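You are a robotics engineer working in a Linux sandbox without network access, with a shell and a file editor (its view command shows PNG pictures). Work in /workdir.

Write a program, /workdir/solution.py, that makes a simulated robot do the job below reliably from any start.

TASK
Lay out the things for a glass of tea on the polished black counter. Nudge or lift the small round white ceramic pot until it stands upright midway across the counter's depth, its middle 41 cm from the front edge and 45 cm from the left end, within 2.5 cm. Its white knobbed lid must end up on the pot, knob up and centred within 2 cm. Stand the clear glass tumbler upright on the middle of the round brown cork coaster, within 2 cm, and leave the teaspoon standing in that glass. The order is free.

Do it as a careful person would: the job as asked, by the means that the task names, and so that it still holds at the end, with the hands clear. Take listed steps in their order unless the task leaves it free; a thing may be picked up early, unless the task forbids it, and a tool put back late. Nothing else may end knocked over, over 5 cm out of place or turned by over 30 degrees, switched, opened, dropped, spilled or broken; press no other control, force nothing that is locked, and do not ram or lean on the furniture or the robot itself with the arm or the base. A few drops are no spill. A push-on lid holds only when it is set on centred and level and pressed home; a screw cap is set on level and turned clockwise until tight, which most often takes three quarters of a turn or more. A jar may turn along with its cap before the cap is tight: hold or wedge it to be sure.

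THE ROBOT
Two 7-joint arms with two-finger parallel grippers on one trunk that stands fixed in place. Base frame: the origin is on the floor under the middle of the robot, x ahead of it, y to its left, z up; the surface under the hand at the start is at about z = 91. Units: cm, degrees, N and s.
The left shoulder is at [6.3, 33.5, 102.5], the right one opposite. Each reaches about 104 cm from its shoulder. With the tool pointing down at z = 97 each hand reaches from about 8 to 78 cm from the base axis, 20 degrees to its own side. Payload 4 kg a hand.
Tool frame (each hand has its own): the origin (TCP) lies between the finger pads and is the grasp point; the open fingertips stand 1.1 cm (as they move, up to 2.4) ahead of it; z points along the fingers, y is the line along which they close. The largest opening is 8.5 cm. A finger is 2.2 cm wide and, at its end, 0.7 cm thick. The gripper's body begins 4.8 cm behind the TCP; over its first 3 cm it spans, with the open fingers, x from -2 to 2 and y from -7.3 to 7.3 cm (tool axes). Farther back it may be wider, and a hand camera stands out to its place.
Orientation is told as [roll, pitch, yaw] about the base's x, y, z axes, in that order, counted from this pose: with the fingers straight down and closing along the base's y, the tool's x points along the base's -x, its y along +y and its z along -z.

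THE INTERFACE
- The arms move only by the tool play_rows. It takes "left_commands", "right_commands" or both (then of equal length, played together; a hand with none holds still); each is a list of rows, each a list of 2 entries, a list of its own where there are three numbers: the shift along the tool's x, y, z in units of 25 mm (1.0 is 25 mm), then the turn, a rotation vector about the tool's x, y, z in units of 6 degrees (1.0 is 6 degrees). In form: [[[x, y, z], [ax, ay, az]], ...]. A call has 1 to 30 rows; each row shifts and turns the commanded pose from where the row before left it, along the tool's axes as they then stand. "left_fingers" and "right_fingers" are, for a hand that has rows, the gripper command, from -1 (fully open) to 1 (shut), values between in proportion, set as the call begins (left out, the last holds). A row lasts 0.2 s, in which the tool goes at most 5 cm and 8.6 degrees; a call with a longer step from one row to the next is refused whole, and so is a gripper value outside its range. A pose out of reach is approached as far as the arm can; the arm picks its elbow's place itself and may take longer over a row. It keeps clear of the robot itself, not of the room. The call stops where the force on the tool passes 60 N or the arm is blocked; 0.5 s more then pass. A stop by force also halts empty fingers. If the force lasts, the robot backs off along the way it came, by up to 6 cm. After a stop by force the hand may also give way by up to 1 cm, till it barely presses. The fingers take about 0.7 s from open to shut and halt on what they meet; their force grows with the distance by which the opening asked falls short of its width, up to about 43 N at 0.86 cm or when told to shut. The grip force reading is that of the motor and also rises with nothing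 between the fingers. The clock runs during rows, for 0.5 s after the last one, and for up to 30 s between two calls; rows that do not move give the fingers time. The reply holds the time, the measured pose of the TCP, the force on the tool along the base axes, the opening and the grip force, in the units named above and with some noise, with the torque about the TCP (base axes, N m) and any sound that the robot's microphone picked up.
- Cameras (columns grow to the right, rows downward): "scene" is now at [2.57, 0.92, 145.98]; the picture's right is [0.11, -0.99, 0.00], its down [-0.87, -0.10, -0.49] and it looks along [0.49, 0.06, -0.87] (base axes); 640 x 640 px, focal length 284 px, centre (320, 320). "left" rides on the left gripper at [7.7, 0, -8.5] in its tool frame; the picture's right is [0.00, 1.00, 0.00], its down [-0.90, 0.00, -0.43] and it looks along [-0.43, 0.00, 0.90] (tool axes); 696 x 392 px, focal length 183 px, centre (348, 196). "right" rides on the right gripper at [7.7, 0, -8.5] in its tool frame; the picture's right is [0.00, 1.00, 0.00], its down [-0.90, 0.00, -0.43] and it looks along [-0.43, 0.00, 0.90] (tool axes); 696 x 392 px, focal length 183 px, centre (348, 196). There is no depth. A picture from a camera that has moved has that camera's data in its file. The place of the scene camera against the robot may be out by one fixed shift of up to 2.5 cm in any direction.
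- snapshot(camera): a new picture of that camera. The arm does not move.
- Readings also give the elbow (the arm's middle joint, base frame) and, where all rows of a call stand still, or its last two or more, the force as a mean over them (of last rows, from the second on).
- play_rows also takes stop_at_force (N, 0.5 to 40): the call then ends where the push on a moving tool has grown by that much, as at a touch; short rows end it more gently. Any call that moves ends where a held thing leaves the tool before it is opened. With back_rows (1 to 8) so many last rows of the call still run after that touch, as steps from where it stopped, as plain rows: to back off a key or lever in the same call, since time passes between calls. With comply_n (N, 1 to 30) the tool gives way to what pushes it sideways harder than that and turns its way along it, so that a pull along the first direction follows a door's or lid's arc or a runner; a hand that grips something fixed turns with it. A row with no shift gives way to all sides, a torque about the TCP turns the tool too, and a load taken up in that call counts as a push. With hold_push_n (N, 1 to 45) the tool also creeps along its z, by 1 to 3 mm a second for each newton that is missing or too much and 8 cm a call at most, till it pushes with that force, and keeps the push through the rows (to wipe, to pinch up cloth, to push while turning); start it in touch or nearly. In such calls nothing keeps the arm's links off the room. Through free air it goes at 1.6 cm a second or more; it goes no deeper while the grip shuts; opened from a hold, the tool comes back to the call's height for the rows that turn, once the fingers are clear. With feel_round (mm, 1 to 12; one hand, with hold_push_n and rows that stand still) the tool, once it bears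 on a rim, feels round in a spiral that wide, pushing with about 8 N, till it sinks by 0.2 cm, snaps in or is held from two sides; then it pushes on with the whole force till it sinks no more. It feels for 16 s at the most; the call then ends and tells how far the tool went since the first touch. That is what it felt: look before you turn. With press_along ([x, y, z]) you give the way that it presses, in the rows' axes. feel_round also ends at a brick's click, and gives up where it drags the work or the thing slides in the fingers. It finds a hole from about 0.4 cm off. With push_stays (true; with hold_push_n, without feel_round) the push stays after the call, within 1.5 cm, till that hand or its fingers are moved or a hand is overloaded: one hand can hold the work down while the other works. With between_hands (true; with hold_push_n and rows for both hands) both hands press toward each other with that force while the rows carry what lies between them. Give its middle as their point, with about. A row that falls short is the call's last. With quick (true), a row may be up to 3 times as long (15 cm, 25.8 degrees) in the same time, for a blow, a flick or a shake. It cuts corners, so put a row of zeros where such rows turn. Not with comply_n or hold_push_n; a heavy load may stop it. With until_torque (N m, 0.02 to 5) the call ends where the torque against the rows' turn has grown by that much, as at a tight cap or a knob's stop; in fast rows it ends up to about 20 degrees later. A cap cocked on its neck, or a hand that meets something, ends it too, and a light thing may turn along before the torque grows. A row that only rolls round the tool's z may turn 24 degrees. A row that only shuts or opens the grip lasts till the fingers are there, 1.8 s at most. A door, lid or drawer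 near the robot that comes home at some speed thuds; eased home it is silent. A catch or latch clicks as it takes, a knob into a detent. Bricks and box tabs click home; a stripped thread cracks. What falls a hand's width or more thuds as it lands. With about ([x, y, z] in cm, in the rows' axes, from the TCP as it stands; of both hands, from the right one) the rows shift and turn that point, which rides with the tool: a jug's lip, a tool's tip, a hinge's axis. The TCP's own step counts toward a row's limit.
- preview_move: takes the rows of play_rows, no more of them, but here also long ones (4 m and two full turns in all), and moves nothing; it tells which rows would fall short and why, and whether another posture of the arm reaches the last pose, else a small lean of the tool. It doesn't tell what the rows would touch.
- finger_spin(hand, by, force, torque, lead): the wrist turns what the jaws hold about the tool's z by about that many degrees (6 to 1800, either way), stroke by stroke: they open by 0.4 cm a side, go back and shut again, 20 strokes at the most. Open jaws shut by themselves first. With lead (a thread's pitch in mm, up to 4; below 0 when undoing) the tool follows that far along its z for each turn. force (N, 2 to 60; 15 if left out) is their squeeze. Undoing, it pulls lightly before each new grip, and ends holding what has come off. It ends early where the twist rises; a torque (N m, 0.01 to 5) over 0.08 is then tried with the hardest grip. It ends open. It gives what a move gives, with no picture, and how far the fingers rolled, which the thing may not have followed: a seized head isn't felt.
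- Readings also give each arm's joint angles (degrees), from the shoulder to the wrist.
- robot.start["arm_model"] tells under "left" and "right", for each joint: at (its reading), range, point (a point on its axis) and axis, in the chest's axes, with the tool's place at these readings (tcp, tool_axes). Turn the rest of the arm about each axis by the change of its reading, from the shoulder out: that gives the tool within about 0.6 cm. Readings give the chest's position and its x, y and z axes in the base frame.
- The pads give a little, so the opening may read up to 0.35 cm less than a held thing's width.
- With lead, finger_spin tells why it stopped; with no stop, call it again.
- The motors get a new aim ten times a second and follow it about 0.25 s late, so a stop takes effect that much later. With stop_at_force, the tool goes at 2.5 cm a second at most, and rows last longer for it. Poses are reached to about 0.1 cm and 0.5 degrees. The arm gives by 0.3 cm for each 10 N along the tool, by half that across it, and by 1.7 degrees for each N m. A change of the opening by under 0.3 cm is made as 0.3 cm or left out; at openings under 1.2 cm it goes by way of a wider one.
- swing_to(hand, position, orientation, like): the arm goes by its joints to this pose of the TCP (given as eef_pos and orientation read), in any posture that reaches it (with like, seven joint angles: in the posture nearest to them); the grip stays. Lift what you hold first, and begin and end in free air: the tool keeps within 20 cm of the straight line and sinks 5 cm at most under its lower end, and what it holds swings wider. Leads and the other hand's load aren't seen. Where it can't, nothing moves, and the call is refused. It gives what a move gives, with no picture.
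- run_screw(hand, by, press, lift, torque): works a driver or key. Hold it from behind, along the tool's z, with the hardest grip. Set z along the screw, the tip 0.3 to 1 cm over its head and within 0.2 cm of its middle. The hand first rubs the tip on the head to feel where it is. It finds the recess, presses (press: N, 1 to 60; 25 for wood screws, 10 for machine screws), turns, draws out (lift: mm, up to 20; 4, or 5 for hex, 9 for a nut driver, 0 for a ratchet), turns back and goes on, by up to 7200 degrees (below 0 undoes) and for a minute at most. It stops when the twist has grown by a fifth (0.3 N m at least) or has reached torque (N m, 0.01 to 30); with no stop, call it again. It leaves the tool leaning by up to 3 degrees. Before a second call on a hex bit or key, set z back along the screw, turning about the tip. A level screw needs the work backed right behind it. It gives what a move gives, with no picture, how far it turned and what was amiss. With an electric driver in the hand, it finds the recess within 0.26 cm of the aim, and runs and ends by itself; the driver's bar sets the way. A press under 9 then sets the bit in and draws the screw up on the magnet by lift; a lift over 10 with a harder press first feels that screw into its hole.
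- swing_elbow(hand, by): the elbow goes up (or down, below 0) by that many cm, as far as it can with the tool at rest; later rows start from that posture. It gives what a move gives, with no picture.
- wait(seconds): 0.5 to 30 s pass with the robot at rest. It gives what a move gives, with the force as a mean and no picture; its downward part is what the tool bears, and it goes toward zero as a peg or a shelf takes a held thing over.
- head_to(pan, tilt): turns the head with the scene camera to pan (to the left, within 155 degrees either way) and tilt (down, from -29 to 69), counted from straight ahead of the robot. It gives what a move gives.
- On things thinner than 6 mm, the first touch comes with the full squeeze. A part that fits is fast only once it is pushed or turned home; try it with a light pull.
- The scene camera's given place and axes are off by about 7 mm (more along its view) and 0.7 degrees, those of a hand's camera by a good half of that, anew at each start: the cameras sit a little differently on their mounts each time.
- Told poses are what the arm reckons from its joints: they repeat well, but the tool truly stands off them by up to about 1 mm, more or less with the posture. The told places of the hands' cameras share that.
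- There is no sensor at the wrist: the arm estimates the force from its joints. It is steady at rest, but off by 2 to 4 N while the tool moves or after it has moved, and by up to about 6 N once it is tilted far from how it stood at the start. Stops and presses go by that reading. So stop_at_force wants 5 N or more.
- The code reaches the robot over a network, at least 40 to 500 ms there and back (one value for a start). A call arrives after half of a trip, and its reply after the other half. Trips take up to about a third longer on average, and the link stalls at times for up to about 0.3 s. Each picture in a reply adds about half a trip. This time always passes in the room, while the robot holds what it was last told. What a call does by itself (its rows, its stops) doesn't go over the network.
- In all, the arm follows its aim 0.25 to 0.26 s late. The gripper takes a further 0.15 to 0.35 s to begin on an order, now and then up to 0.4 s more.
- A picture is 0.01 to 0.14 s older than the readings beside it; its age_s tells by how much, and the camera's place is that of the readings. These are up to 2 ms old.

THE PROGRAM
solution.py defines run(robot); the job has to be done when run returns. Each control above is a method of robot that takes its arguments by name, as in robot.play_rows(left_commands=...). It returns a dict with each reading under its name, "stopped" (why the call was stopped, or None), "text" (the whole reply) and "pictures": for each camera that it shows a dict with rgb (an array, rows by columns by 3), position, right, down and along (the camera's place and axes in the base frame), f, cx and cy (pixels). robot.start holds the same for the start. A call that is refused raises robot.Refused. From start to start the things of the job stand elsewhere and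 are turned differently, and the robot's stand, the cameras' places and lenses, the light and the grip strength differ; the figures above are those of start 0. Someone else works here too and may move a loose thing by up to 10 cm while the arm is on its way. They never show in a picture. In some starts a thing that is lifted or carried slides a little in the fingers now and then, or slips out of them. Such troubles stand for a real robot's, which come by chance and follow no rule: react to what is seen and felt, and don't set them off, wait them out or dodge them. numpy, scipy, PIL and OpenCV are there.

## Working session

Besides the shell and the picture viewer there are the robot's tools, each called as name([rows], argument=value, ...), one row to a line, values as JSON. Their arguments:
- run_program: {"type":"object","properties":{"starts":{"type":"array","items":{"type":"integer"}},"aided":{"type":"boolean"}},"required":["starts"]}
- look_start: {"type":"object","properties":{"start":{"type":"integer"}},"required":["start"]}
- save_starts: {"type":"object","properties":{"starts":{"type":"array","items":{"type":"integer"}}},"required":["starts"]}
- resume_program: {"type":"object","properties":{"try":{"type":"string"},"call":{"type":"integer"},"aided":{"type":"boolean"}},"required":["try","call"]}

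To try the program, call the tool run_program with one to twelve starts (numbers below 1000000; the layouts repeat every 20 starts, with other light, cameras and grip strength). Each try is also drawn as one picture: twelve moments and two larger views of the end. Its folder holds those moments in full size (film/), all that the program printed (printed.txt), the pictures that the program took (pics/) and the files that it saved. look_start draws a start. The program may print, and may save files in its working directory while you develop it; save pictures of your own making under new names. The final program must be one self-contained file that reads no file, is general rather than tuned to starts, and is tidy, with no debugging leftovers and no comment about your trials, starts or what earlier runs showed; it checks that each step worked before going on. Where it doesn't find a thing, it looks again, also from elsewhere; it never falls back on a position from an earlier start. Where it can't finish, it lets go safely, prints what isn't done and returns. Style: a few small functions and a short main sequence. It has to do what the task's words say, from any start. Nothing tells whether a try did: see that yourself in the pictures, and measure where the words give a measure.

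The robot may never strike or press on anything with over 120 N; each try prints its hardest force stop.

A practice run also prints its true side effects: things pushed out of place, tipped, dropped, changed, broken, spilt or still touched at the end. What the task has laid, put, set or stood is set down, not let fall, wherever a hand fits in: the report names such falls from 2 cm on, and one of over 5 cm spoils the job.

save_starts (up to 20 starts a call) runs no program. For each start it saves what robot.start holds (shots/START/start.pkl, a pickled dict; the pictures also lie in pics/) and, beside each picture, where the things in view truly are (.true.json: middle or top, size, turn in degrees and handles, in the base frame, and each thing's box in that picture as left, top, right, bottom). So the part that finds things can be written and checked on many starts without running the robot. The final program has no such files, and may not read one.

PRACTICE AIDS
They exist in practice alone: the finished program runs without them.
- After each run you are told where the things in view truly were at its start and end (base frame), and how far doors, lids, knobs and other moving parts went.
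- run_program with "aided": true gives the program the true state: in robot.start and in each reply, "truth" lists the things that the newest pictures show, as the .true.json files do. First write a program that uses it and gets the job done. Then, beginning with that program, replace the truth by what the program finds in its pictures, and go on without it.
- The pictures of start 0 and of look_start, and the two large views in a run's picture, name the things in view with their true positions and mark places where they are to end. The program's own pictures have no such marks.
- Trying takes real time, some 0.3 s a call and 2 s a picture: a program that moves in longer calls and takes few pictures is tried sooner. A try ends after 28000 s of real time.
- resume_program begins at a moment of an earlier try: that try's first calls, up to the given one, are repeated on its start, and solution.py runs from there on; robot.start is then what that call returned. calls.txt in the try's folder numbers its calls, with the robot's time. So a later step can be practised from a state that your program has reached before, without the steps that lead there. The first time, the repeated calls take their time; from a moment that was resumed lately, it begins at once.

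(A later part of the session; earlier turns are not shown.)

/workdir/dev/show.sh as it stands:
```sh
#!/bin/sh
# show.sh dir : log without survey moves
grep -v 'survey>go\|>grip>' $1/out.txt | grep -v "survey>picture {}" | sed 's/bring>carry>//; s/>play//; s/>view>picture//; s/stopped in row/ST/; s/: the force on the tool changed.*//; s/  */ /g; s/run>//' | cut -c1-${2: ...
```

run_program(starts=[60,61,62,63,64,65,66,67,68,69], aided=true)

```text
start 60: the program ran to its end; ended at 232 s after 110 calls; force stops 0; side effects: none; picture: runs/014_start60/film.png
truly, at the start (base frame, cm): sugar bowl middle [40.5, -11.3, 94.2], turned 10.0 degrees; granite counter top [62.0, -35.0, 91.0], turned -90.0 degrees; sugar bowl lid middle [36.2, 23.8, 92.8], turned -19.0 degrees; tumbler middle [31.6, -33.2, 95.6], turned 14.0 degrees; coaster middle [55.2, -36.4, 91.3], turned -159.0 degrees; teaspoon middle [31.5, 0.7, 91.8], turned -5.0 degrees; glass top [31.6, -33.2, 92.2], turned 14.0 degrees; mortar middle [59.0, 27.7, 95.5], turned -90.0 degrees; grinder dial middle [70.2, -11.9, 98.2], turned to 0.0 degrees (shut 0.0, open 144.0); grinder jar middle [76.9, -6.1, 110.9], turned 115.0 degrees; top drawer middle [47.2, 29.0, 77.9], slid to 0.0 (shut 0.0, open 47.5); grinder jar lid middle [77.9, -8.3, 117.2], turned 115.0 degrees
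truly, at the end (base frame, cm): sugar bowl middle [64.4, 14.5, 94.2], turned 41.0 degrees; granite counter top [62.0, -35.0, 91.0], turned -90.0 degrees; sugar bowl lid middle [64.3, 14.5, 98.6], turned 10.0 degrees; tumbler middle [55.2, -36.4, 96.2], turned -1.0 degrees; coaster middle [55.2, -36.4, 91.3], turned -159.0 degrees; teaspoon middle [56.6, -35.5, 98.7], turned -148.0 degrees; glass top [55.2, -36.4, 92.8], turned -1.0 degrees; mortar middle [59.0, 27.7, 95.5], turned -90.0 degrees; pestle middle [61.0, 39.2, 92.9], turned -2.0 degrees; top drawer middle [47.2, 29.0, 77.9], slid to 0.0 (shut 0.0, open 47.5); kettle switch middle [74.3, -29.8, 94.8], turned to 0.0 degrees (shut 0.0, open 14.0); grinder dial middle [70.2, -11.9, 98.2], turned to 0.0 degrees (shut 0.0, open 144.0); kettle lid middle [83.5, -26.5, 110.5], turned to -0.0 degrees (shut 0.0, open 82.0)
truly, parts that move: grinder dial turns from 0 (shut) to 144 (open) degrees: 0 at the start, 0 to 0 on the way, 0 at the end; top drawer slides from 0 (shut) to 475 (open) mm: 0 at the start, 0 to 0 on the way, 0 at the end; kettle switch turns from 0 (shut) to 14 (open) degrees: 0 at the start, 0 to 0 on the way, 0 at the end; kettle lid turns from 0 (shut) to 82 (open) degrees: -0 at the start, -0 to -0 on the way, -0 at the end; second drawer slides from 0 (shut) to 475 (open) mm: 0 at the start, 0 to 0 on the way, 0 at the end
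All is laid out.

start 61: the program ran to its end; ended at 209 s after 110 calls; force stops 0; side effects: none; picture: runs/014_start61/film.png
truly, at the start (base frame, cm): sugar bowl middle [38.5, 8.8, 94.2], turned 167.0 degrees; granite counter top [62.0, -40.0, 91.0], turned -90.0 degrees; sugar bowl lid middle [29.7, 22.7, 92.8], turned 97.0 degrees; tumbler middle [34.8, -4.6, 95.6], turned -165.0 degrees; coaster middle [55.3, -25.7, 91.3], turned 24.0 degrees; teaspoon middle [34.2, 41.5, 91.8], turned 101.0 degrees; glass top [34.8, -4.6, 92.2], turned -165.0 degrees; mortar middle [49.9, 36.0, 95.5], turned -90.0 degrees; pestle middle [51.9, 47.5, 92.9], turned -2.0 degrees; top drawer middle [47.2, 24.0, 77.9], slid to 0.0 (shut 0.0, open 47.5); grinder dial middle [70.2, -16.9, 98.2], turned to 0.0 degrees (shut 0.0, open 144.0); grinder jar lid middle [77.9, -13.3, 117.2], turned 115.0 degrees; grinder jar middle [76.9, -11.1, 110.9], turned 115.0 degrees
truly, at the end (base frame, cm): sugar bowl middle [64.4, 9.7, 94.2], turned -178.0 degrees; granite counter top [62.0, -40.0, 91.0], turned -90.0 degrees; sugar bowl lid middle [64.3, 9.7, 98.6], turned 156.0 degrees; tumbler middle [55.4, -25.7, 96.2], turned 120.0 degrees; coaster middle [55.3, -25.7, 91.3], turned 24.0 degrees; teaspoon middle [56.8, -26.6, 98.7], turned 150.0 degrees; glass top [55.4, -25.7, 92.8], turned 120.0 degrees; mortar middle [49.9, 36.0, 95.5], turned -90.0 degrees; pestle middle [51.9, 47.5, 92.9], turned -2.0 degrees; grinder dial middle [70.2, -16.9, 98.2], turned to 0.0 degrees (shut 0.0, open 144.0); top drawer middle [47.2, 24.0, 77.9], slid to 0.0 (shut 0.0, open 47.5); kettle switch middle [74.3, -34.8, 94.8], turned to 0.0 degrees (shut 0.0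, open 14.0); grinder jar lid middle [77.9, -13.3, 117.2], turned 115.0 degrees; grinder jar middle [76.9, -11.1, 110.9], turned 115.0 degrees; kettle lid middle [83.5, -31.5, 110.5], turned to -0.0 degrees (shut 0.0, open 82.0)
truly, parts that move: top drawer slides from 0 (shut) to 475 (open) mm: 0 at the start, 0 to 0 on the way, 0 at the end; grinder dial turns from 0 (shut) to 144 (open) degrees: 0 at the start, 0 to 0 on the way, 0 at the end; kettle switch turns from 0 (shut) to 14 (open) degrees: 0 at the start, 0 to 0 on the way, 0 at the end; kettle lid turns from 0 (shut) to 82 (open) degrees: -0 at the start, -0 to -0 on the way, -0 at the end; second drawer slides from 0 (shut) to 475 (open) mm: 0 at the start, 0 to 0 on the way, 0 at the end; timer dial turns from 0 (shut) to 355 (open) degrees: 0 at the start, 0 to 0 on the way, 0 at the end
All is laid out.

start 62: the program ran to its end; ended at 252 s after 143 calls; force stops 0; side effects: none; picture: runs/014_start62/film.png
truly, at the start (base frame, cm): sugar bowl middle [61.1, -6.7, 94.2], turned -163.0 degrees; granite counter top [72.0, -40.0, 91.0], turned -90.0 degrees; sugar bowl lid middle [40.2, 7.1, 92.8], turned -14.0 degrees; tumbler middle [38.8, -32.6, 95.6], turned -2.0 degrees; coaster middle [66.6, -22.8, 91.3], turned -125.0 degrees; teaspoon middle [43.9, 24.0, 91.8], turned -165.0 degrees; glass top [38.8, -32.6, 92.2], turned -2.0 degrees; mortar middle [69.0, 31.2, 95.5], turned -90.0 degrees
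truly, at the end (base frame, cm): sugar bowl middle [74.2, 9.6, 94.2], turned -149.0 degrees; granite counter top [72.0, -40.0, 91.0], turned -90.0 degrees; sugar bowl lid middle [74.2, 9.6, 98.6], turned 46.0 degrees; tumbler middle [66.3, -23.0, 96.2], turned 29.0 degrees; coaster middle [66.6, -22.8, 91.3], turned -125.0 degrees; teaspoon middle [67.2, -24.4, 98.7], turned 118.0 degrees; glass top [66.3, -23.0, 92.8], turned 29.0 degrees; mortar middle [69.0, 31.2, 95.5], turned -90.0 degrees; top drawer middle [57.2, 24.0, 77.9], slid to 0.0 (shut 0.0, open 47.5); pestle middle [71.0, 42.7, 92.9], turned -2.0 degrees
truly, parts that move: top drawer slides from 0 (shut) to 475 (open) mm: 0 at the start, 0 to 0 on the way, 0 at the end; grinder dial turns from 0 (shut) to 144 (open) degrees: 0 at the start, 0 to 0 on the way, 0 at the end; kettle switch turns from 0 (shut) to 14 (open) degrees: 0 at the start, 0 to 0 on the way, 0 at the end; kettle lid turns from 0 (shut) to 82 (open) degrees: -0 at the start, -0 to -0 on the way, -0 at the end; timer dial turns from 0 (shut) to 355 (open) degrees: 0 at the start, 0 to 0 on the way, 0 at the end; second drawer slides from 0 (shut) to 475 (open) mm: 0 at the start, 0 to 0 on the way, 0 at the end
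Looking again: the lid is not seen where it should be
All is laid out.

start 63: the program ran to its end; ended at 211 s after 107 calls; force stops 0; side effects: none; picture: runs/014_start63/film.png
truly, at the start (base frame, cm): sugar bowl middle [51.9, 3.4, 94.2], turned -142.0 degrees; granite counter top [67.0, -40.0, 91.0], turned -90.0 degrees; sugar bowl lid middle [39.8, 28.9, 92.8], turned 144.0 degrees; tumbler middle [34.2, 6.5, 95.6], turned -13.0 degrees; coaster middle [61.1, -18.6, 91.3], turned 76.0 degrees; teaspoon middle [50.3, 27.0, 91.8], turned 88.0 degrees; glass top [34.2, 6.5, 92.2], turned -13.0 degrees; mortar middle [64.0, 40.1, 95.5], turned -90.0 degrees; grinder dial middle [75.2, -16.9, 98.2], turned to 0.0 degrees (shut 0.0, open 144.0); top drawer middle [52.2, 24.0, 77.9], slid to 0.0 (shut 0.0, open 47.5); grinder jar middle [81.9, -11.1, 110.9], turned 115.0 degrees; mixer grinder middle [82.9, -13.3, 98.8], turned -65.0 degrees; pestle middle [66.0, 51.6, 92.9], turned -2.0 degrees
truly, at the end (base frame, cm): sugar bowl middle [69.4, 9.6, 94.2], turned -128.0 degrees; granite counter top [67.0, -40.0, 91.0], turned -90.0 degrees; sugar bowl lid middle [69.4, 9.6, 98.6], turned 145.0 degrees; tumbler middle [60.9, -18.7, 96.2], turned -43.0 degrees; coaster middle [61.1, -18.6, 91.3], turned 76.0 degrees; teaspoon middle [62.5, -19.2, 98.7], turned 160.0 degrees; glass top [60.9, -18.7, 92.8], turned -43.0 degrees; mortar middle [64.0, 40.1, 95.5], turned -90.0 degrees; top drawer middle [52.2, 24.0, 77.9], slid to 0.0 (shut 0.0, open 47.5); grinder dial middle [75.2, -16.9, 98.2], turned to 0.0 degrees (shut 0.0, open 144.0)
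truly, parts that move: grinder dial turns from 0 (shut) to 144 (open) degrees: 0 at the start, 0 to 0 on the way, 0 at the end; top drawer slides from 0 (shut) to 475 (open) mm: 0 at the start, 0 to 0 on the way, 0 at the end; kettle switch turns from 0 (shut) to 14 (open) degrees: 0 at the start, 0 to 0 on the way, 0 at the end; kettle lid turns from 0 (shut) to 82 (open) degrees: -0 at the start, -0 to -0 on the way, -0 at the end; second drawer slides from 0 (shut) to 475 (open) mm: 0 at the start, 0 to 0 on the way, 0 at the end; timer dial turns from 0 (shut) to 355 (open) degrees: 0 at the start, 0 to 0 on the way, 0 at the end; third drawer slides from 0 (shut) to 475 (open) mm: 0 at the start, 0 to 0 on the way, 0 at the end
All is laid out.

start 64: the program ran to its end; ended at 245 s after 123 calls; force stops 0; side effects: none; picture: runs/014_start64/film.png
truly, at the start (base frame, cm): sugar bowl middle [57.1, 5.9, 94.2], turned 173.0 degrees; granite counter top [67.0, -40.0, 91.0], turned -90.0 degrees; sugar bowl lid middle [33.1, -0.4, 92.8], turned 174.0 degrees; tumbler middle [38.4, -19.7, 95.6], turned 83.0 degrees; coaster middle [51.2, -14.8, 91.3], turned 45.0 degrees; teaspoon middle [42.5, 39.4, 91.8], turned -79.0 degrees; glass top [38.4, -19.7, 92.2], turned 83.0 degrees
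truly, at the end (base frame, cm): sugar bowl middle [69.3, 9.7, 94.2], turned -172.0 degrees; granite counter top [67.0, -40.0, 91.0], turned -90.0 degrees; sugar bowl lid middle [69.3, 9.6, 98.6], turned 159.0 degrees; tumbler middle [51.3, -14.8, 96.2], turned 83.0 degrees; coaster middle [51.2, -14.8, 91.3], turned 45.0 degrees; teaspoon middle [52.6, -13.7, 98.7], turned -139.0 degrees; glass top [51.3, -14.8, 92.8], turned 83.0 degrees; mortar middle [67.0, 36.0, 95.5], turned -90.0 degrees; top drawer middle [52.2, 24.0, 77.9], slid to 0.0 (shut 0.0, open 47.5); grinder dial middle [75.2, -16.9, 98.2], turned to 0.0 degrees (shut 0.0, open 144.0)
truly, parts that move: top drawer slides from 0 (shut) to 475 (open) mm: 0 at the start, 0 to 0 on the way, 0 at the end; grinder dial turns from 0 (shut) to 144 (open) degrees: 0 at the start, 0 to 0 on the way, 0 at the end; kettle switch turns from 0 (shut) to 14 (open) degrees: 0 at the start, 0 to 0 on the way, 0 at the end; kettle lid turns from 0 (shut) to 82 (open) degrees: -0 at the start, -0 to -0 on the way, -0 at the end; timer dial turns from 0 (shut) to 355 (open) degrees: 0 at the start, 0 to 0 on the way, 0 at the end; second drawer slides from 0 (shut) to 475 (open) mm: 0 at the start, 0 to 0 on the way, 0 at the end
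All is laid out.

start 65: the program ran to its end; ended at 194 s after 112 calls; force stops 0; side effects: none; picture: runs/014_start65/film.png
truly, at the start (base frame, cm): sugar bowl middle [44.4, -14.5, 94.2], turned 145.0 degrees; granite counter top [67.0, -40.0, 91.0], turned -90.0 degrees; sugar bowl lid middle [55.3, 10.1, 92.8], turned -55.0 degrees; tumbler middle [53.3, -28.0, 95.6], turned 7.0 degrees; coaster middle [61.9, -9.7, 91.3], turned 6.0 degrees; teaspoon middle [35.7, 19.0, 91.8], turned 134.0 degrees; glass top [53.3, -28.0, 92.2], turned 7.0 degrees; top drawer middle [52.2, 24.0, 77.9], slid to 0.0 (shut 0.0, open 47.5); mortar middle [69.2, 36.0, 95.5], turned -90.0 degrees; grinder dial middle [75.2, -16.9, 98.2], turned to 0.0 degrees (shut 0.0, open 144.0)
truly, at the end (base frame, cm): sugar bowl middle [69.3, 9.6, 94.2], turned 160.0 degrees; granite counter top [67.0, -40.0, 91.0], turned -90.0 degrees; sugar bowl lid middle [69.2, 9.5, 98.6], turned -99.0 degrees; tumbler middle [61.9, -9.7, 96.2], turned 52.0 degrees; coaster middle [61.9, -9.7, 91.3], turned 6.0 degrees; teaspoon middle [62.8, -11.1, 98.7], turned 121.0 degrees; mortar middle [69.2, 36.0, 95.5], turned -90.0 degrees; top drawer middle [52.2, 24.0, 77.9], slid to 0.0 (shut 0.0, open 47.5); grinder dial middle [75.2, -16.9, 98.2], turned to 0.0 degrees (shut 0.0, open 144.0)
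truly, parts that move: top drawer slides from 0 (shut) to 475 (open) mm: 0 at the start, 0 to 0 on the way, 0 at the end; grinder dial turns from 0 (shut) to 144 (open) degrees: 0 at the start, 0 to 0 on the way, 0 at the end; kettle switch turns from 0 (shut) to 14 (open) degrees: 0 at the start, 0 to 0 on the way, 0 at the end; kettle lid turns from 0 (shut) to 82 (open) degrees: -0 at the start, -0 to -0 on the way, -0 at the end; timer dial turns from 0 (shut) to 355 (open) degrees: 0 at the start, 0 to 0 on the way, 0 at the end; second drawer slides from 0 (shut) to 475 (open) mm: 0 at the start, 0 to 0 on the way, 0 at the end
All is laid out.

start 66: the program ran to its end; ended at 254 s after 142 calls; force stops 0; side effects: none; picture: runs/014_start66/film.png
truly, at the start (base frame, cm): sugar bowl middle [40.4, -5.4, 94.2], turned -57.0 degrees; granite counter top [67.0, -40.0, 91.0], turned -90.0 degrees; sugar bowl lid middle [47.3, 22.7, 92.8], turned 37.0 degrees; tumbler middle [55.9, -11.0, 95.6], turned -127.0 degrees; coaster middle [56.7, -26.6, 91.3], turned -144.0 degrees; teaspoon middle [39.9, 7.9, 91.8], turned 24.0 degrees; glass top [55.9, -11.0, 92.2], turned -127.0 degrees; mortar middle [64.0, 24.6, 95.5], turned -90.0 degrees; top drawer middle [52.2, 24.0, 77.9], slid to 0.0 (shut 0.0, open 47.5); pestle middle [66.0, 36.1, 92.9], turned -2.0 degrees
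truly, at the end (base frame, cm): sugar bowl middle [69.4, 9.5, 94.2], turned -41.0 degrees; granite counter top [67.0, -40.0, 91.0], turned -90.0 degrees; sugar bowl lid middle [69.4, 9.4, 98.6], turned 67.0 degrees; tumbler middle [56.7, -26.6, 96.2], turned -157.0 degrees; coaster middle [56.7, -26.6, 91.3], turned -144.0 degrees; teaspoon middle [57.9, -27.6, 98.7], turned 148.0 degrees; glass top [56.7, -26.6, 92.8], turned -157.0 degrees; mortar middle [64.0, 24.6, 95.5], turned -90.0 degrees; pestle middle [66.0, 36.1, 92.9], turned -2.0 degrees; top drawer middle [52.2, 24.0, 77.9], slid to 0.0 (shut 0.0, open 47.5); grinder dial middle [75.2, -16.9, 98.2], turned to 0.0 degrees (shut 0.0, open 144.0)
truly, parts that move: top drawer slides from 0 (shut) to 475 (open) mm: 0 at the start, 0 to 0 on the way, 0 at the end; grinder dial turns from 0 (shut) to 144 (open) degrees: 0 at the start, 0 to 0 on the way, 0 at the end; kettle switch turns from 0 (shut) to 14 (open) degrees: 0 at the start, 0 to 0 on the way, 0 at the end; kettle lid turns from 0 (shut) to 82 (open) degrees: -0 at the start, -0 to -0 on the way, -0 at the end; timer dial turns from 0 (shut) to 355 (open) degrees: 0 at the start, 0 to 0 on the way, 0 at the end; second drawer slides from 0 (shut) to 475 (open) mm: 0 at the start, 0 to 0 on the way, 0 at the end
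Looking again: stopped in row 4 (left hand): the held thing left the tool; the commanded pose is now the measured one
All is laid out.

start 67: the program ran to its end; ended at 707 s after 338 calls; force stops 0; side effects: none; picture: runs/014_start67/film.png
truly, at the start (base frame, cm): sugar bowl middle [51.5, 14.2, 94.2], turned -17.0 degrees; granite counter top [62.0, -40.0, 91.0], turned -90.0 degrees; sugar bowl lid middle [28.1, 15.6, 92.8], turned -179.0 degrees; tumbler middle [35.5, -12.9, 95.6], turned -120.0 degrees; coaster middle [33.2, -28.5, 91.3], turned -34.0 degrees; teaspoon middle [29.7, 35.1, 91.8], turned -149.0 degrees; glass top [35.5, -12.9, 92.2], turned -120.0 degrees; mortar middle [49.2, 36.0, 95.5], turned -90.0 degrees; grinder dial middle [70.2, -16.9, 98.2], turned to 0.0 degrees (shut 0.0, open 144.0); grinder jar middle [76.9, -11.1, 110.9], turned 115.0 degrees; grinder jar lid middle [77.9, -13.2, 117.2], turned 115.0 degrees; pestle middle [51.2, 47.5, 92.9], turned -2.0 degrees; mixer grinder middle [77.9, -13.2, 98.8], turned -65.0 degrees; top drawer middle [47.2, 24.0, 77.9], slid to 0.0 (shut 0.0, open 47.5); kettle switch middle [74.3, -34.8, 94.8], turned to 0.0 degrees (shut 0.0, open 14.0)
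truly, at the end (base frame, cm): sugar bowl middle [64.3, 9.6, 94.2], turned -32.0 degrees; granite counter top [62.0, -40.0, 91.0], turned -90.0 degrees; sugar bowl lid middle [64.2, 9.5, 98.6], turned 121.0 degrees; tumbler middle [33.0, -28.6, 96.2], turned -156.0 degrees; coaster middle [33.2, -28.5, 91.3], turned -34.0 degrees; teaspoon middle [33.1, -25.7, 99.8], turned -90.0 degrees; glass top [33.0, -28.6, 92.8], turned -156.0 degrees; mortar middle [49.2, 36.0, 95.5], turned -90.0 degrees; pestle middle [51.2, 47.5, 92.9], turned -2.0 degrees; grinder dial middle [70.2, -16.9, 98.2], turned to 0.0 degrees (shut 0.0, open 144.0); kettle switch middle [74.3, -34.8, 94.8], turned to 0.0 degrees (shut 0.0, open 14.0); grinder jar lid middle [77.9, -13.2, 117.2], turned 115.0 degrees; top drawer middle [47.2, 24.0, 77.9], slid to 0.0 (shut 0.0, open 47.5); grinder jar middle [76.9, -11.1, 110.9], turned 115.0 degrees; kettle lid middle [83.5, -31.5, 110.5], turned to -0.0 degrees (shut 0.0, open 82.0); kettle middle [83.1, -34.2, 101.4], turned -98.0 degrees
truly, parts that move: grinder dial turns from 0 (shut) to 144 (open) degrees: 0 at the start, 0 to 0 on the way, 0 at the end; top drawer slides from 0 (shut) to 475 (open) mm: 0 at the start, 0 to 0 on the way, 0 at the end; kettle switch turns from 0 (shut) to 14 (open) degrees: 0 at the start, 0 to 0 on the way, 0 at the end; kettle lid turns from 0 (shut) to 82 (open) degrees: -0 at the start, -0 to -0 on the way, -0 at the end; second drawer slides from 0 (shut) to 475 (open) mm: 0 at the start, 0 to 0 on the way, 0 at the end; timer dial turns from 0 (shut) to 355 (open) degrees: 0 at the start, 0 to 0 on the way, 0 at the end; left counter cupboard door turns from 0 (shut) to 108 (open) degrees: 0 at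 the start, 0 to 0 on the way, 0 at the end
Looking again: the glass is not seen where it should be
Looking again: stopped in row 29 (left hand): the held thing left the tool; the commanded pose is now the measured one
Looking again: no hand can take the spoon
Looking again: the spoon was not found
Looking again: no hand can take the spoon
Looking again: stopped in row 6 (left hand): the arm was blocked (upper arm on something outside); the commanded pose is now the measured one
Looking again: no hand can take the spoon
Looking again: no hand can take the spoon
Looking again: no hand can take the spoon
Looking again: stopped in row 6 (left hand): the arm was blocked (upper arm on something outside); the commanded pose is now the measured one
Not done: spoon

start 68: the program ran to its end; ended at 238 s after 134 calls; force stops 0; side effects: none; picture: runs/014_start68/film.png
truly, at the start (base frame, cm): sugar bowl middle [33.1, 5.5, 94.2], turned -74.0 degrees; granite counter top [62.0, -35.0, 91.0], turned -90.0 degrees; sugar bowl lid middle [47.7, 19.4, 92.8], turned 169.0 degrees; tumbler middle [27.1, -28.7, 95.6], turned 125.0 degrees; coaster middle [47.2, -18.0, 91.3], turned 147.0 degrees; teaspoon middle [31.6, 33.3, 91.8], turned -70.0 degrees; glass top [27.1, -28.7, 92.2], turned 125.0 degrees; mortar middle [50.6, 41.0, 95.5], turned -90.0 degrees; top drawer middle [47.2, 29.0, 77.9], slid to 0.0 (shut 0.0, open 47.5); grinder dial middle [70.2, -11.9, 98.2], turned to 0.0 degrees (shut 0.0, open 144.0); pestle middle [52.6, 52.5, 92.9], turned -2.0 degrees; grinder jar middle [76.9, -6.1, 110.9], turned 115.0 degrees; grinder jar lid middle [77.9, -8.3, 117.2], turned 115.0 degrees
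truly, at the end (base frame, cm): sugar bowl middle [64.2, 14.4, 94.2], turned -60.0 degrees; granite counter top [62.0, -35.0, 91.0], turned -90.0 degrees; sugar bowl lid middle [64.1, 14.4, 98.6], turned -147.0 degrees; tumbler middle [47.1, -18.0, 96.2], turned 141.0 degrees; coaster middle [47.2, -18.0, 91.3], turned 147.0 degrees; teaspoon middle [48.4, -19.0, 98.7], turned 148.0 degrees; glass top [47.1, -18.0, 92.8], turned 141.0 degrees; mortar middle [50.6, 41.0, 95.5], turned -90.0 degrees; pestle middle [52.6, 52.5, 92.9], turned -2.0 degrees; top drawer middle [47.2, 29.0, 77.9], slid to 0.0 (shut 0.0, open 47.5); kettle switch middle [74.3, -29.8, 94.8], turned to 0.0 degrees (shut 0.0, open 14.0); grinder dial middle [70.2, -11.9, 98.2], turned to 0.0 degrees (shut 0.0, open 144.0)
truly, parts that move: top drawer slides from 0 (shut) to 475 (open) mm: 0 at the start, 0 to 0 on the way, 0 at the end; grinder dial turns from 0 (shut) to 144 (open) degrees: 0 at the start, 0 to 0 on the way, 0 at the end; kettle switch turns from 0 (shut) to 14 (open) degrees: 0 at the start, 0 to 0 on the way, 0 at the end; kettle lid turns from 0 (shut) to 82 (open) degrees: -0 at the start, -0 to -0 on the way, -0 at the end; second drawer slides from 0 (shut) to 475 (open) mm: 0 at the start, 0 to 0 on the way, 0 at the end; timer dial turns from 0 (shut) to 355 (open) degrees: 0 at the start, 0 to 0 on the way, 0 at the end
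Looking again: the pot is not seen where it should be
All is laid out.

start 69: the program ran to its end; ended at 350 s after 179 calls; force stops 0; side effects: none; picture: runs/014_start69/film.png
truly, at the start (base frame, cm): sugar bowl middle [53.3, 9.3, 94.2], turned -140.0 degrees; granite counter top [67.0, -40.0, 91.0], turned -90.0 degrees; sugar bowl lid middle [33.0, -4.5, 92.8], turned 94.0 degrees; tumbler middle [45.2, -5.8, 95.6], turned 167.0 degrees; coaster middle [46.7, -42.0, 91.3], turned 78.0 degrees; teaspoon middle [36.6, 22.8, 91.8], turned -99.0 degrees; glass top [45.2, -5.8, 92.2], turned 167.0 degrees; grinder dial middle [75.2, -16.9, 98.2], turned to 0.0 degrees (shut 0.0, open 144.0); grinder jar middle [81.9, -11.1, 110.9], turned 115.0 degrees; grinder jar lid middle [82.9, -13.3, 117.2], turned 115.0 degrees; mortar middle [64.0, 27.2, 95.5], turned -90.0 degrees; mixer grinder middle [82.9, -13.3, 98.8], turned -65.0 degrees; kettle switch middle [79.3, -34.8, 94.8], turned to 0.0 degrees (shut 0.0, open 14.0)
truly, at the end (base frame, cm): sugar bowl middle [69.4, 9.5, 94.2], turned -156.0 degrees; granite counter top [67.0, -40.0, 91.0], turned -90.0 degrees; sugar bowl lid middle [69.4, 9.5, 98.6], turned 139.0 degrees; tumbler middle [46.8, -42.0, 96.2], turned 91.0 degrees; coaster middle [46.7, -42.0, 91.3], turned 78.0 degrees; teaspoon middle [48.5, -42.2, 98.7], turned 165.0 degrees; glass top [46.8, -42.0, 92.8], turned 91.0 degrees; mortar middle [64.0, 27.2, 95.5], turned -90.0 degrees; pestle middle [66.0, 38.7, 92.9], turned -2.0 degrees; top drawer middle [52.2, 24.0, 77.9], slid to 0.0 (shut 0.0, open 47.5); grinder dial middle [75.2, -16.9, 98.2], turned to 0.0 degrees (shut 0.0, open 144.0)
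truly, parts that move: grinder dial turns from 0 (shut) to 144 (open) degrees: 0 at the start, 0 to 0 on the way, 0 at the end; kettle switch turns from 0 (shut) to 14 (open) degrees: 0 at the start, 0 to 0 on the way, 0 at the end; top drawer slides from 0 (shut) to 475 (open) mm: 0 at the start, 0 to 0 on the way, 0 at the end; kettle lid turns from 0 (shut) to 82 (open) degrees: -0 at the start, -0 to -0 on the way, -0 at the end; second drawer slides from 0 (shut) to 475 (open) mm: 0 at the start, 0 to 0 on the way, 0 at the end; timer dial turns from 0 (shut) to 355 (open) degrees: 0 at the start, 0 to 0 on the way, 0 at the end
Looking again: stopped in row 4 (left hand): the held thing left the tool; the commanded pose is now the measured one
Looking again: stopped in row 29 (left hand): the held thing left the tool; the commanded pose is now the measured one
All is laid out.
```

```bash
cd /workdir && dev/show.sh runs/014_start67 220 | grep -n "" | sed -n 55,150p
```

```text
55: confirm pot [51.42 14.18 91. 0. 0. ] [-0. -0.01 0. 0. 0. ] 2.65
56: [136] l pick>go n=1 p=[51.38, 14.23, 101.15] q67=[60.4, -7.0] ely=27.29 F=[-2.4, -0.4, -2.6] o=8.51 
57: [139] l pick>feel n=12 p=[51.29, 14.22, 97.69] q67=[54.8, -7.6] ely=26.61 F=[-1.9, 0.5, 0.1] o=8.51 
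58: [140] l pick>go n=1 p=[51.31, 14.17, 97.75] q67=[54.8, -7.6] ely=26.61 F=[-1.8, 0.5, 0.1] o=8.51 
59: [144] l place>go n=4 p=[51.31, 14.26, 100.75] q67=[60.0, -7.1] ely=27.18 F=[-1.5, -1.5, -4.0] o=7.79 
60: way [[51.0, 14.0, 101.0, -15.0, 10.0], [57.0, 13.0, 101.0, -23.0, 10.0], [64.0, 10.0, 101.0, -30.0, 10.0], [64.0, 10.0, 101.0, -30.0, 10.0]] [ 8.9 25.3 10.2 11.3 17.5 15.5 16. 32.5 55.7 3. 3. ]
61: [148] l place>travel>go n=10 p=[64.21, 9.64, 100.68] q67=[72.5, 10.1] ely=23.71 F=[0.7, -2.1, -3.7] o=7.79 
62: [148] l place>go n=1 p=[64.32, 9.78, 100.72] q67=[72.6, 10.2] ely=23.71 F=[-2.3, -1.5, -2.7] o=7.79 
63: [150] l place>go n=2 p=[64.16, 9.73, 99.62] q67=[70.7, 10.7] ely=23.71 F=[-0.7, -1.4, -4.3] o=7.79 
64: [152] l place>feel n=10 p=[64.17, 9.67, 97.78] q67=[67.9, 10.2] ely=23.51 F=[-2.1, 1.5, -2.7] o=7.79 ST 9 (left hand)
65: short 0.09
66: [156] l let_go>back_off>go n=5 p=[63.09, 10.28, 104.71] q67=[77.7, 10.0] ely=24.4 F=[0.8, 0.5, -0.3] o=8.51 
67: pic 28 l view>picture {' bowl': ([64.3, 9.6, 94.2], 0)}
68: confirm pot [ 64.19 9.57 91. 330. 0. ] [-0.1 -0.12 0. 0. 0. ] 2.92
69: plan lid pot 14.1 left (0, 10) [ 28.1 15.6 91. 330. 0. ] [ 64.2 9.6 96.8 270. 0. ]
70: way [[63.0, 10.0, 113.0, -30.0, 10.0], [40.0, 13.0, 114.0, -38.0, 7.0], [28.0, 16.0, 102.0, -30.0, 10.0], [28.0, 16.0, 101.0, -30.0, 10.0]] [ 3.3 9.5 4.5 10.2 17.1 15.5 5.9 29.7 56.2 3.7 3. ]
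71: [163] l pick>travel>go n=15 p=[27.84, 15.78, 100.53] q67=[55.4, -8.6] ely=36.5 F=[-1.7, 0.5, -2.0] o=3.96 
72: pic 29 l pick {}
73: confirm lid [28.13 15.57 91. 0. 0. ] [ 0.03 -0.04 0. 0. 0. ] 1.49
74: [164] l pick>go n=1 p=[27.87, 15.77, 99.18] q67=[52.8, -8.9] ely=36.01 F=[-1.8, 0.8, -0.7] o=3.96 
75: [167] l pick>feel n=12 p=[27.92, 15.75, 95.62] q67=[44.7, -10.1] ely=34.79 F=[-0.6, -0.9, -1.2] o=3.96 
76: [168] l pick>go n=1 p=[27.83, 15.7, 95.67] q67=[44.0, -9.5] ely=35.02 F=[0.4, -1.4, -0.4] o=3.96 
77: [172] l place>go n=4 p=[27.86, 15.73, 98.66] q67=[50.9, -8.3] ely=36.01 F=[-1.0, -3.3, -3.7] o=2.0 
78: way [[28.0, 16.0, 99.0, -30.0, 11.0], [66.0, 22.0, 99.0, -96.0, 2.0], [64.0, 18.0, 104.0, -90.0, 10.0], [64.0, 18.0, 104.0, -90.0, 10.0]] [ 5.9 7.8 6. 9. 8. 15.4 6.8 24.9 61.7 1.6 1.1]
79: [178] l place>travel>go n=26 p=[64.1, 17.84, 104.42] q67=[89.3, 78.4] ely=30.1 F=[0.4, -1.0, -0.4] o=2.0 
80: pic 30 l place {'l lid': ([64.1, 17.5, 101.6], 1)}
81: confirm pot [ 64.2 9.58 91. 330. 0. ] [0.02 0.01 0. 0. 0. ] 3.11
82: [180] l place>go n=4 p=[64.3, 9.9, 104.44] q67=[91.3, 70.9] ely=26.0 F=[-1.7, -0.5, -2.0] o=2.0 
83: [181] l place>go n=2 p=[64.17, 9.83, 103.45] q67=[89.5, 70.4] ely=25.91 F=[-2.1, -2.5, -0.2] o=2.0 
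84: [184] l place>feel n=11 p=[64.18, 9.89, 101.46] q67=[85.9, 72.2] ely=25.8 F=[1.0, 0.2, 0.8] o=2.0 ST 9 (left hand)
85: short 0.04
86: [188] l let_go>back_off>go n=5 p=[64.21, 11.18, 108.33] q67=[99.1, 71.4] ely=26.09 F=[1.3, -0.4, -0.8] o=4.03 
87: pic 31 l view>picture {'l lid': ([64.2, 9.5, 98.6], 0)}
88: confirm lid [ 64.13 9.54 96.8 270. 0. ] [-0.07 -0.04 0. 0. 0. ] 1.51
89: plan spoon glass 16.6 left (180, 15) [ 29.7 35.2 91. 212. 0. ] [ 32.7 -29.5 100.6 75. -75. ]
90: way [[64.0, 11.0, 109.0, -90.0, 10.0], [25.0, 20.0, 110.0, -22.0, -15.0], [33.0, 37.0, 104.0, 32.0, -15.0], [33.0, 37.0, 98.0, 32.0, -15.0]] [ 2.4 15.8 3.4 14.8 9.7 14.2 8.6 6.8 56.7 2.6 3. ]
91: [196] l pick>travel>go n=21 p=[32.76, 37.05, 98.25] q67=[75.1, -10.8] ely=32.81 F=[-0.8, 0.2, 1.2] o=3.04 
92: pic 32 l pick {}
93: confirm spoon [ 29.31 34.94 91. 211. 0. ] [-0.37 -0.22 0. -1. 0. ] 1.38
94: [197] l pick>go n=1 p=[32.45, 36.79, 96.89] q67=[71.9, -9.7] ely=32.19 F=[0.2, 0.8, 0.4] o=3.04 
95: [200] l pick>feel n=12 p=[32.54, 36.77, 93.6] q67=[66.4, -6.9] ely=32.1 F=[-0.6, -0.2, 0.9] o=3.04 ST 12 (left hand)
96: [201] l pick>go n=1 p=[32.48, 36.75, 93.77] q67=[66.6, -6.9] ely=32.09 F=[-1.9, 0.9, -2.0] o=3.04 
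97: [205] l place>go n=4 p=[32.46, 36.8, 96.72] q67=[72.1, -9.0] ely=32.3 F=[-0.8, -0.6, -2.3] o=0.85 
98: way [[32.0, 37.0, 100.0, 31.0, -15.0], [36.0, 6.0, 103.0, -67.0, 13.0], [36.0, -17.0, 115.0, -105.0, 25.0], [36.0, -17.0, 115.0, -105.0, 25.0]] [ 8.7 14.7 8. 10.6 11.6 11.8 8.5 7.2 31.2 0.7 1.2]
99: [212] l place>travel>go n=30 p=[35.89, -10.67, 111.29] q67=[71.4, 49.5] ely=24.6 F=[-2.7, -1.8, -2.3] o=0.0 ST 29 (left hand): the held thing left the tool; the commanded pose is now the measured one
100: [214] l give_up_load>back_off>go n=3 p=[35.98, -9.2, 115.09] q67=[77.6, 49.4] ely=25.6 F=[-2.2, -0.8, -2.1] o=0.0 
101: [218] l give_up_load>let_go>back_off>go n=5 p=[36.26, -6.66, 121.51] q67=[89.5, 48.9] ely=26.5 F=[-2.6, -2.0, -0.7] o=3.01 
102:Looking again: ST 29 (left hand): the held thing left the tool; the commanded pose is now the measured one
103: way [[36.0, -7.0, 122.0, -95.0, 22.0], [38.0, 2.0, 118.0, -94.0, 17.0], [41.0, 25.0, 118.0, -98.0, 0.0], [41.0, 25.0, 118.0, -98.0, 0.0]] [ 9.2 31.5 3.6 18.3 8.2 12.6 6.6 23.1 40.9 3.1 3. ]
104: [221] l survey>travel>go n=11 p=[40.92, 25.09, 118.12] q67=[99.1, 86.1] ely=32.39 F=[-0.7, -1.6, -0.8] o=3.01 
105: pic 33 l survey>picture {'spoon': ([38.1, -15.4, 91.8], 177)}
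106: way [[32.0, -62.0, 118.0, -30.0, -0.0], [37.0, -47.0, 118.0, 36.0, -0.0], [41.0, -33.0, 118.0, 98.0, 0.0], [41.0, -33.0, 118.0, 98.0, 0.0]] [12.6 30. 3.4 20.8 6.5 17.9 77.1 77.2 47.5 15.3 3. ]
107: [229] r survey>travel>go n=20 p=[40.87, -33.04, 117.96] q67=[98.3, 99.6] ely=-32.88 F=[1.8, -0.3, 0.9] o=8.51 
108: find coaster [ 33.26 -28.44 91. 0. 0. ] 2.54
109: find pot [64.2 9.55 91. 0. 0. ] 1.47 1.79 -1.03
110: find lid [64.2 9.55 96.8 0. 0. ] 0.71 2.22
111: find glass [ 32.98 -28.63 91.6 0. 0. ] 1.52 2.49
112: find spoon [ 38.14 -15.29 91. 80. 0. ] 1.76 0.64
113: plan spoon glass 26.1 right (0, 15) [ 38.1 -15.3 91. 80. 0. ] [ 33. -27.5 100.6 270. -75. ]
114: way [[41.0, 28.0, 118.0, 5.0, -1.0], [39.0, 31.0, 118.0, 2.0, -0.0], [38.0, 33.0, 118.0, 0.0, 0.0], [38.0, 33.0, 118.0, 0.0, 0.0]] [14.8 29.3 3.6 20.8 17. 17.9 10.2 13.5 73.7 7.8 3. ]
115: [268] l park>travel>go n=4 p=[38.01, 32.95, 118.02] q67=[98.3, 0.3] ely=33.29 F=[-0.8, -0.4, -0.4] o=8.51 
116: way [[41.0, -36.0, 118.0, -4.0, -0.0], [39.0, -27.0, 112.0, 42.0, 8.0], [38.0, -19.0, 100.0, 80.0, 15.0], [38.0, -19.0, 98.0, 80.0, 15.0]] [15. 13. 3.6 9.8 9.2 14.2 76.4 65.7 36. 3.4 3. ]
117: [274] r pick>travel>go n=15 p=[37.51, -18.94, 98.25] q67=[54.9, 79.5] ely=-32.0 F=[1.4, 0.7, 0.3] o=3.01 
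118: pic 43 r pick {}
119: confirm spoon [ 37.96 -16.04 91. 85. 0. ] [-0.18 -0.75 0. 5. 0. ] 1.58
120: [276] r pick>go n=1 p=[37.69, -19.71, 96.85] q67=[54.6, 89.6] ely=-31.0 F=[0.6, 0.3, 2.0] o=3.01 
121: [279] r pick>feel n=12 p=[37.78, -19.69, 94.06] q67=[50.0, 92.6] ely=-30.19 F=[1.1, 0.5, 2.5] o=3.01 ST 12 (right hand)
122: [280] r pick>go n=1 p=[37.63, -19.62, 94.13] q67=[50.1, 92.6] ely=-30.2 F=[-0.2, -0.2, -0.2] o=3.01 
123: [284] r place>go n=4 p=[37.68, -19.66, 97.11] q67=[55.3, 88.9] ely=-31.08 F=[0.5, 0.7, -0.4] o=0.92 
124: way [[38.0, -20.0, 97.0, 85.0, 15.0], [40.0, -14.0, 98.0, 12.0, 21.0], [33.0, -17.0, 115.0, -90.0, 25.0], [33.0, -17.0, 115.0, -90.0, 25.0]] [16.2 9.6 1.6 5.2 1.8 11.8 63.3 51.9 22.2 2.2 0.5]
125: [291] r place>travel>go n=26 p=[32.94, -16.95, 114.68] q67=[104.3, -128.5] ely=-25.01 F=[0.6, -0.1, 0.9] o=0.88 
126: pic 44 r place {'spoon': ([32.9, -21.1, 112.9], 174)}
127: confirm glass [ 33.09 -28.59 91.6 0. 0. ] [0.11 0.05 0. 0. 0. ] 1.28
128: [294] r place>go n=12 p=[33.03, -28.8, 114.73] q67=[85.0, -74.4] ely=-54.29 F=[-0.3, 4.4, 0.0] o=0.88 
129: swing right [7.39, -42.91, 143.41]
130: [298] r place>go n=2 p=[32.98, -28.79, 113.63] q67=[96.6, -53.4] ely=-43.71 F=[0.2, 2.8, 1.8] o=0.88 
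131: [304] r place>feel n=30 p=[33.06, -28.67, 104.91] q67=[79.8, -48.9] ely=-50.9 F=[2.2, 3.2, 1.7] o=0.88 
132: [306] r place>feel n=4 p=[33.07, -28.67, 104.6] q67=[79.5, -48.2] ely=-50.9 F=[0.1, 3.1, 2.2] o=0.88 ST 4 (right hand)
133: short -0.1
134: swing right [13.01, -45.69, 142.01]
135: [312] r let_go>back_off>go n=5 p=[33.06, -34.79, 108.04] q67=[96.2, -42.5] ely=-47.8 F=[0.6, 4.4, -1.6] o=3.04 
136: way [[38.0, 33.0, 118.0, -0.0, -0.0], [39.0, 31.0, 118.0, -17.0, 1.0], [44.0, 24.0, 118.0, -79.0, 0.0], [44.0, 24.0, 118.0, -79.0, 0.0]] [12.6 29.4 3.4 20.5 10.5 17.7 8.4 13.5 67.9 7.9 3. ]
137: [315] l survey>travel>go n=14 p=[43.76, 24.42, 118.0] q67=[99.5, 68.4] ely=30.92 F=[-0.5, -2.1, -0.5] o=8.51 
138: pic 45 l survey>picture {'spoon': ([33.1, -25.7, 99.8], 113)}
139: way [[33.0, -35.0, 111.0, -90.0, -60.0], [31.0, -35.0, 112.0, -30.0, -15.0], [44.0, -32.0, 118.0, 79.0, 0.0], [44.0, -32.0, 118.0, 79.0, 0.0]] [13.3 17.2 1.3 20.7 9. 3. 76.3 76.4 46.7 4. 3. ]
140: swing right [14.42, -44.69, 142.1]
141: [326] r survey>travel>go n=28 p=[43.77, -32.46, 118.02] q67=[101.4, 63.2] ely=-41.5 F=[0.1, 0.5, -0.6] o=3.04 
142: swing right [13.69, -38.8, 143.51]
143: swing right [21.11, -33.7, 141.79]
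144: find coaster [ 33.3 -28.42 91. 0. 0. ] 2.39
145: find pot [64.22 9.58 91. 0. 0. ] 1.43 1.73 -0.94
146: find lid [64.22 9.58 96.8 0. 0. ] 0.72 2.12
147: find glass [ 33.01 -28.65 91.6 0. 0. ] 1.3 2.1
148: find spoon [ 76.41 -55.45 91. 92. 0. ] 1.13 0.75
149: plan spoon glass 2402.1 right (0, 15) [ 76.4 -55.4 91. 92. 0. ] [ 33. -27.5 100.6 270. -75. ]
150: plan spoon None 2104.0 right (0, -15) [ 76.4 -55.4 91. 92. 0. ] [ 48.3 -2. 91. 120. 0. ]
```

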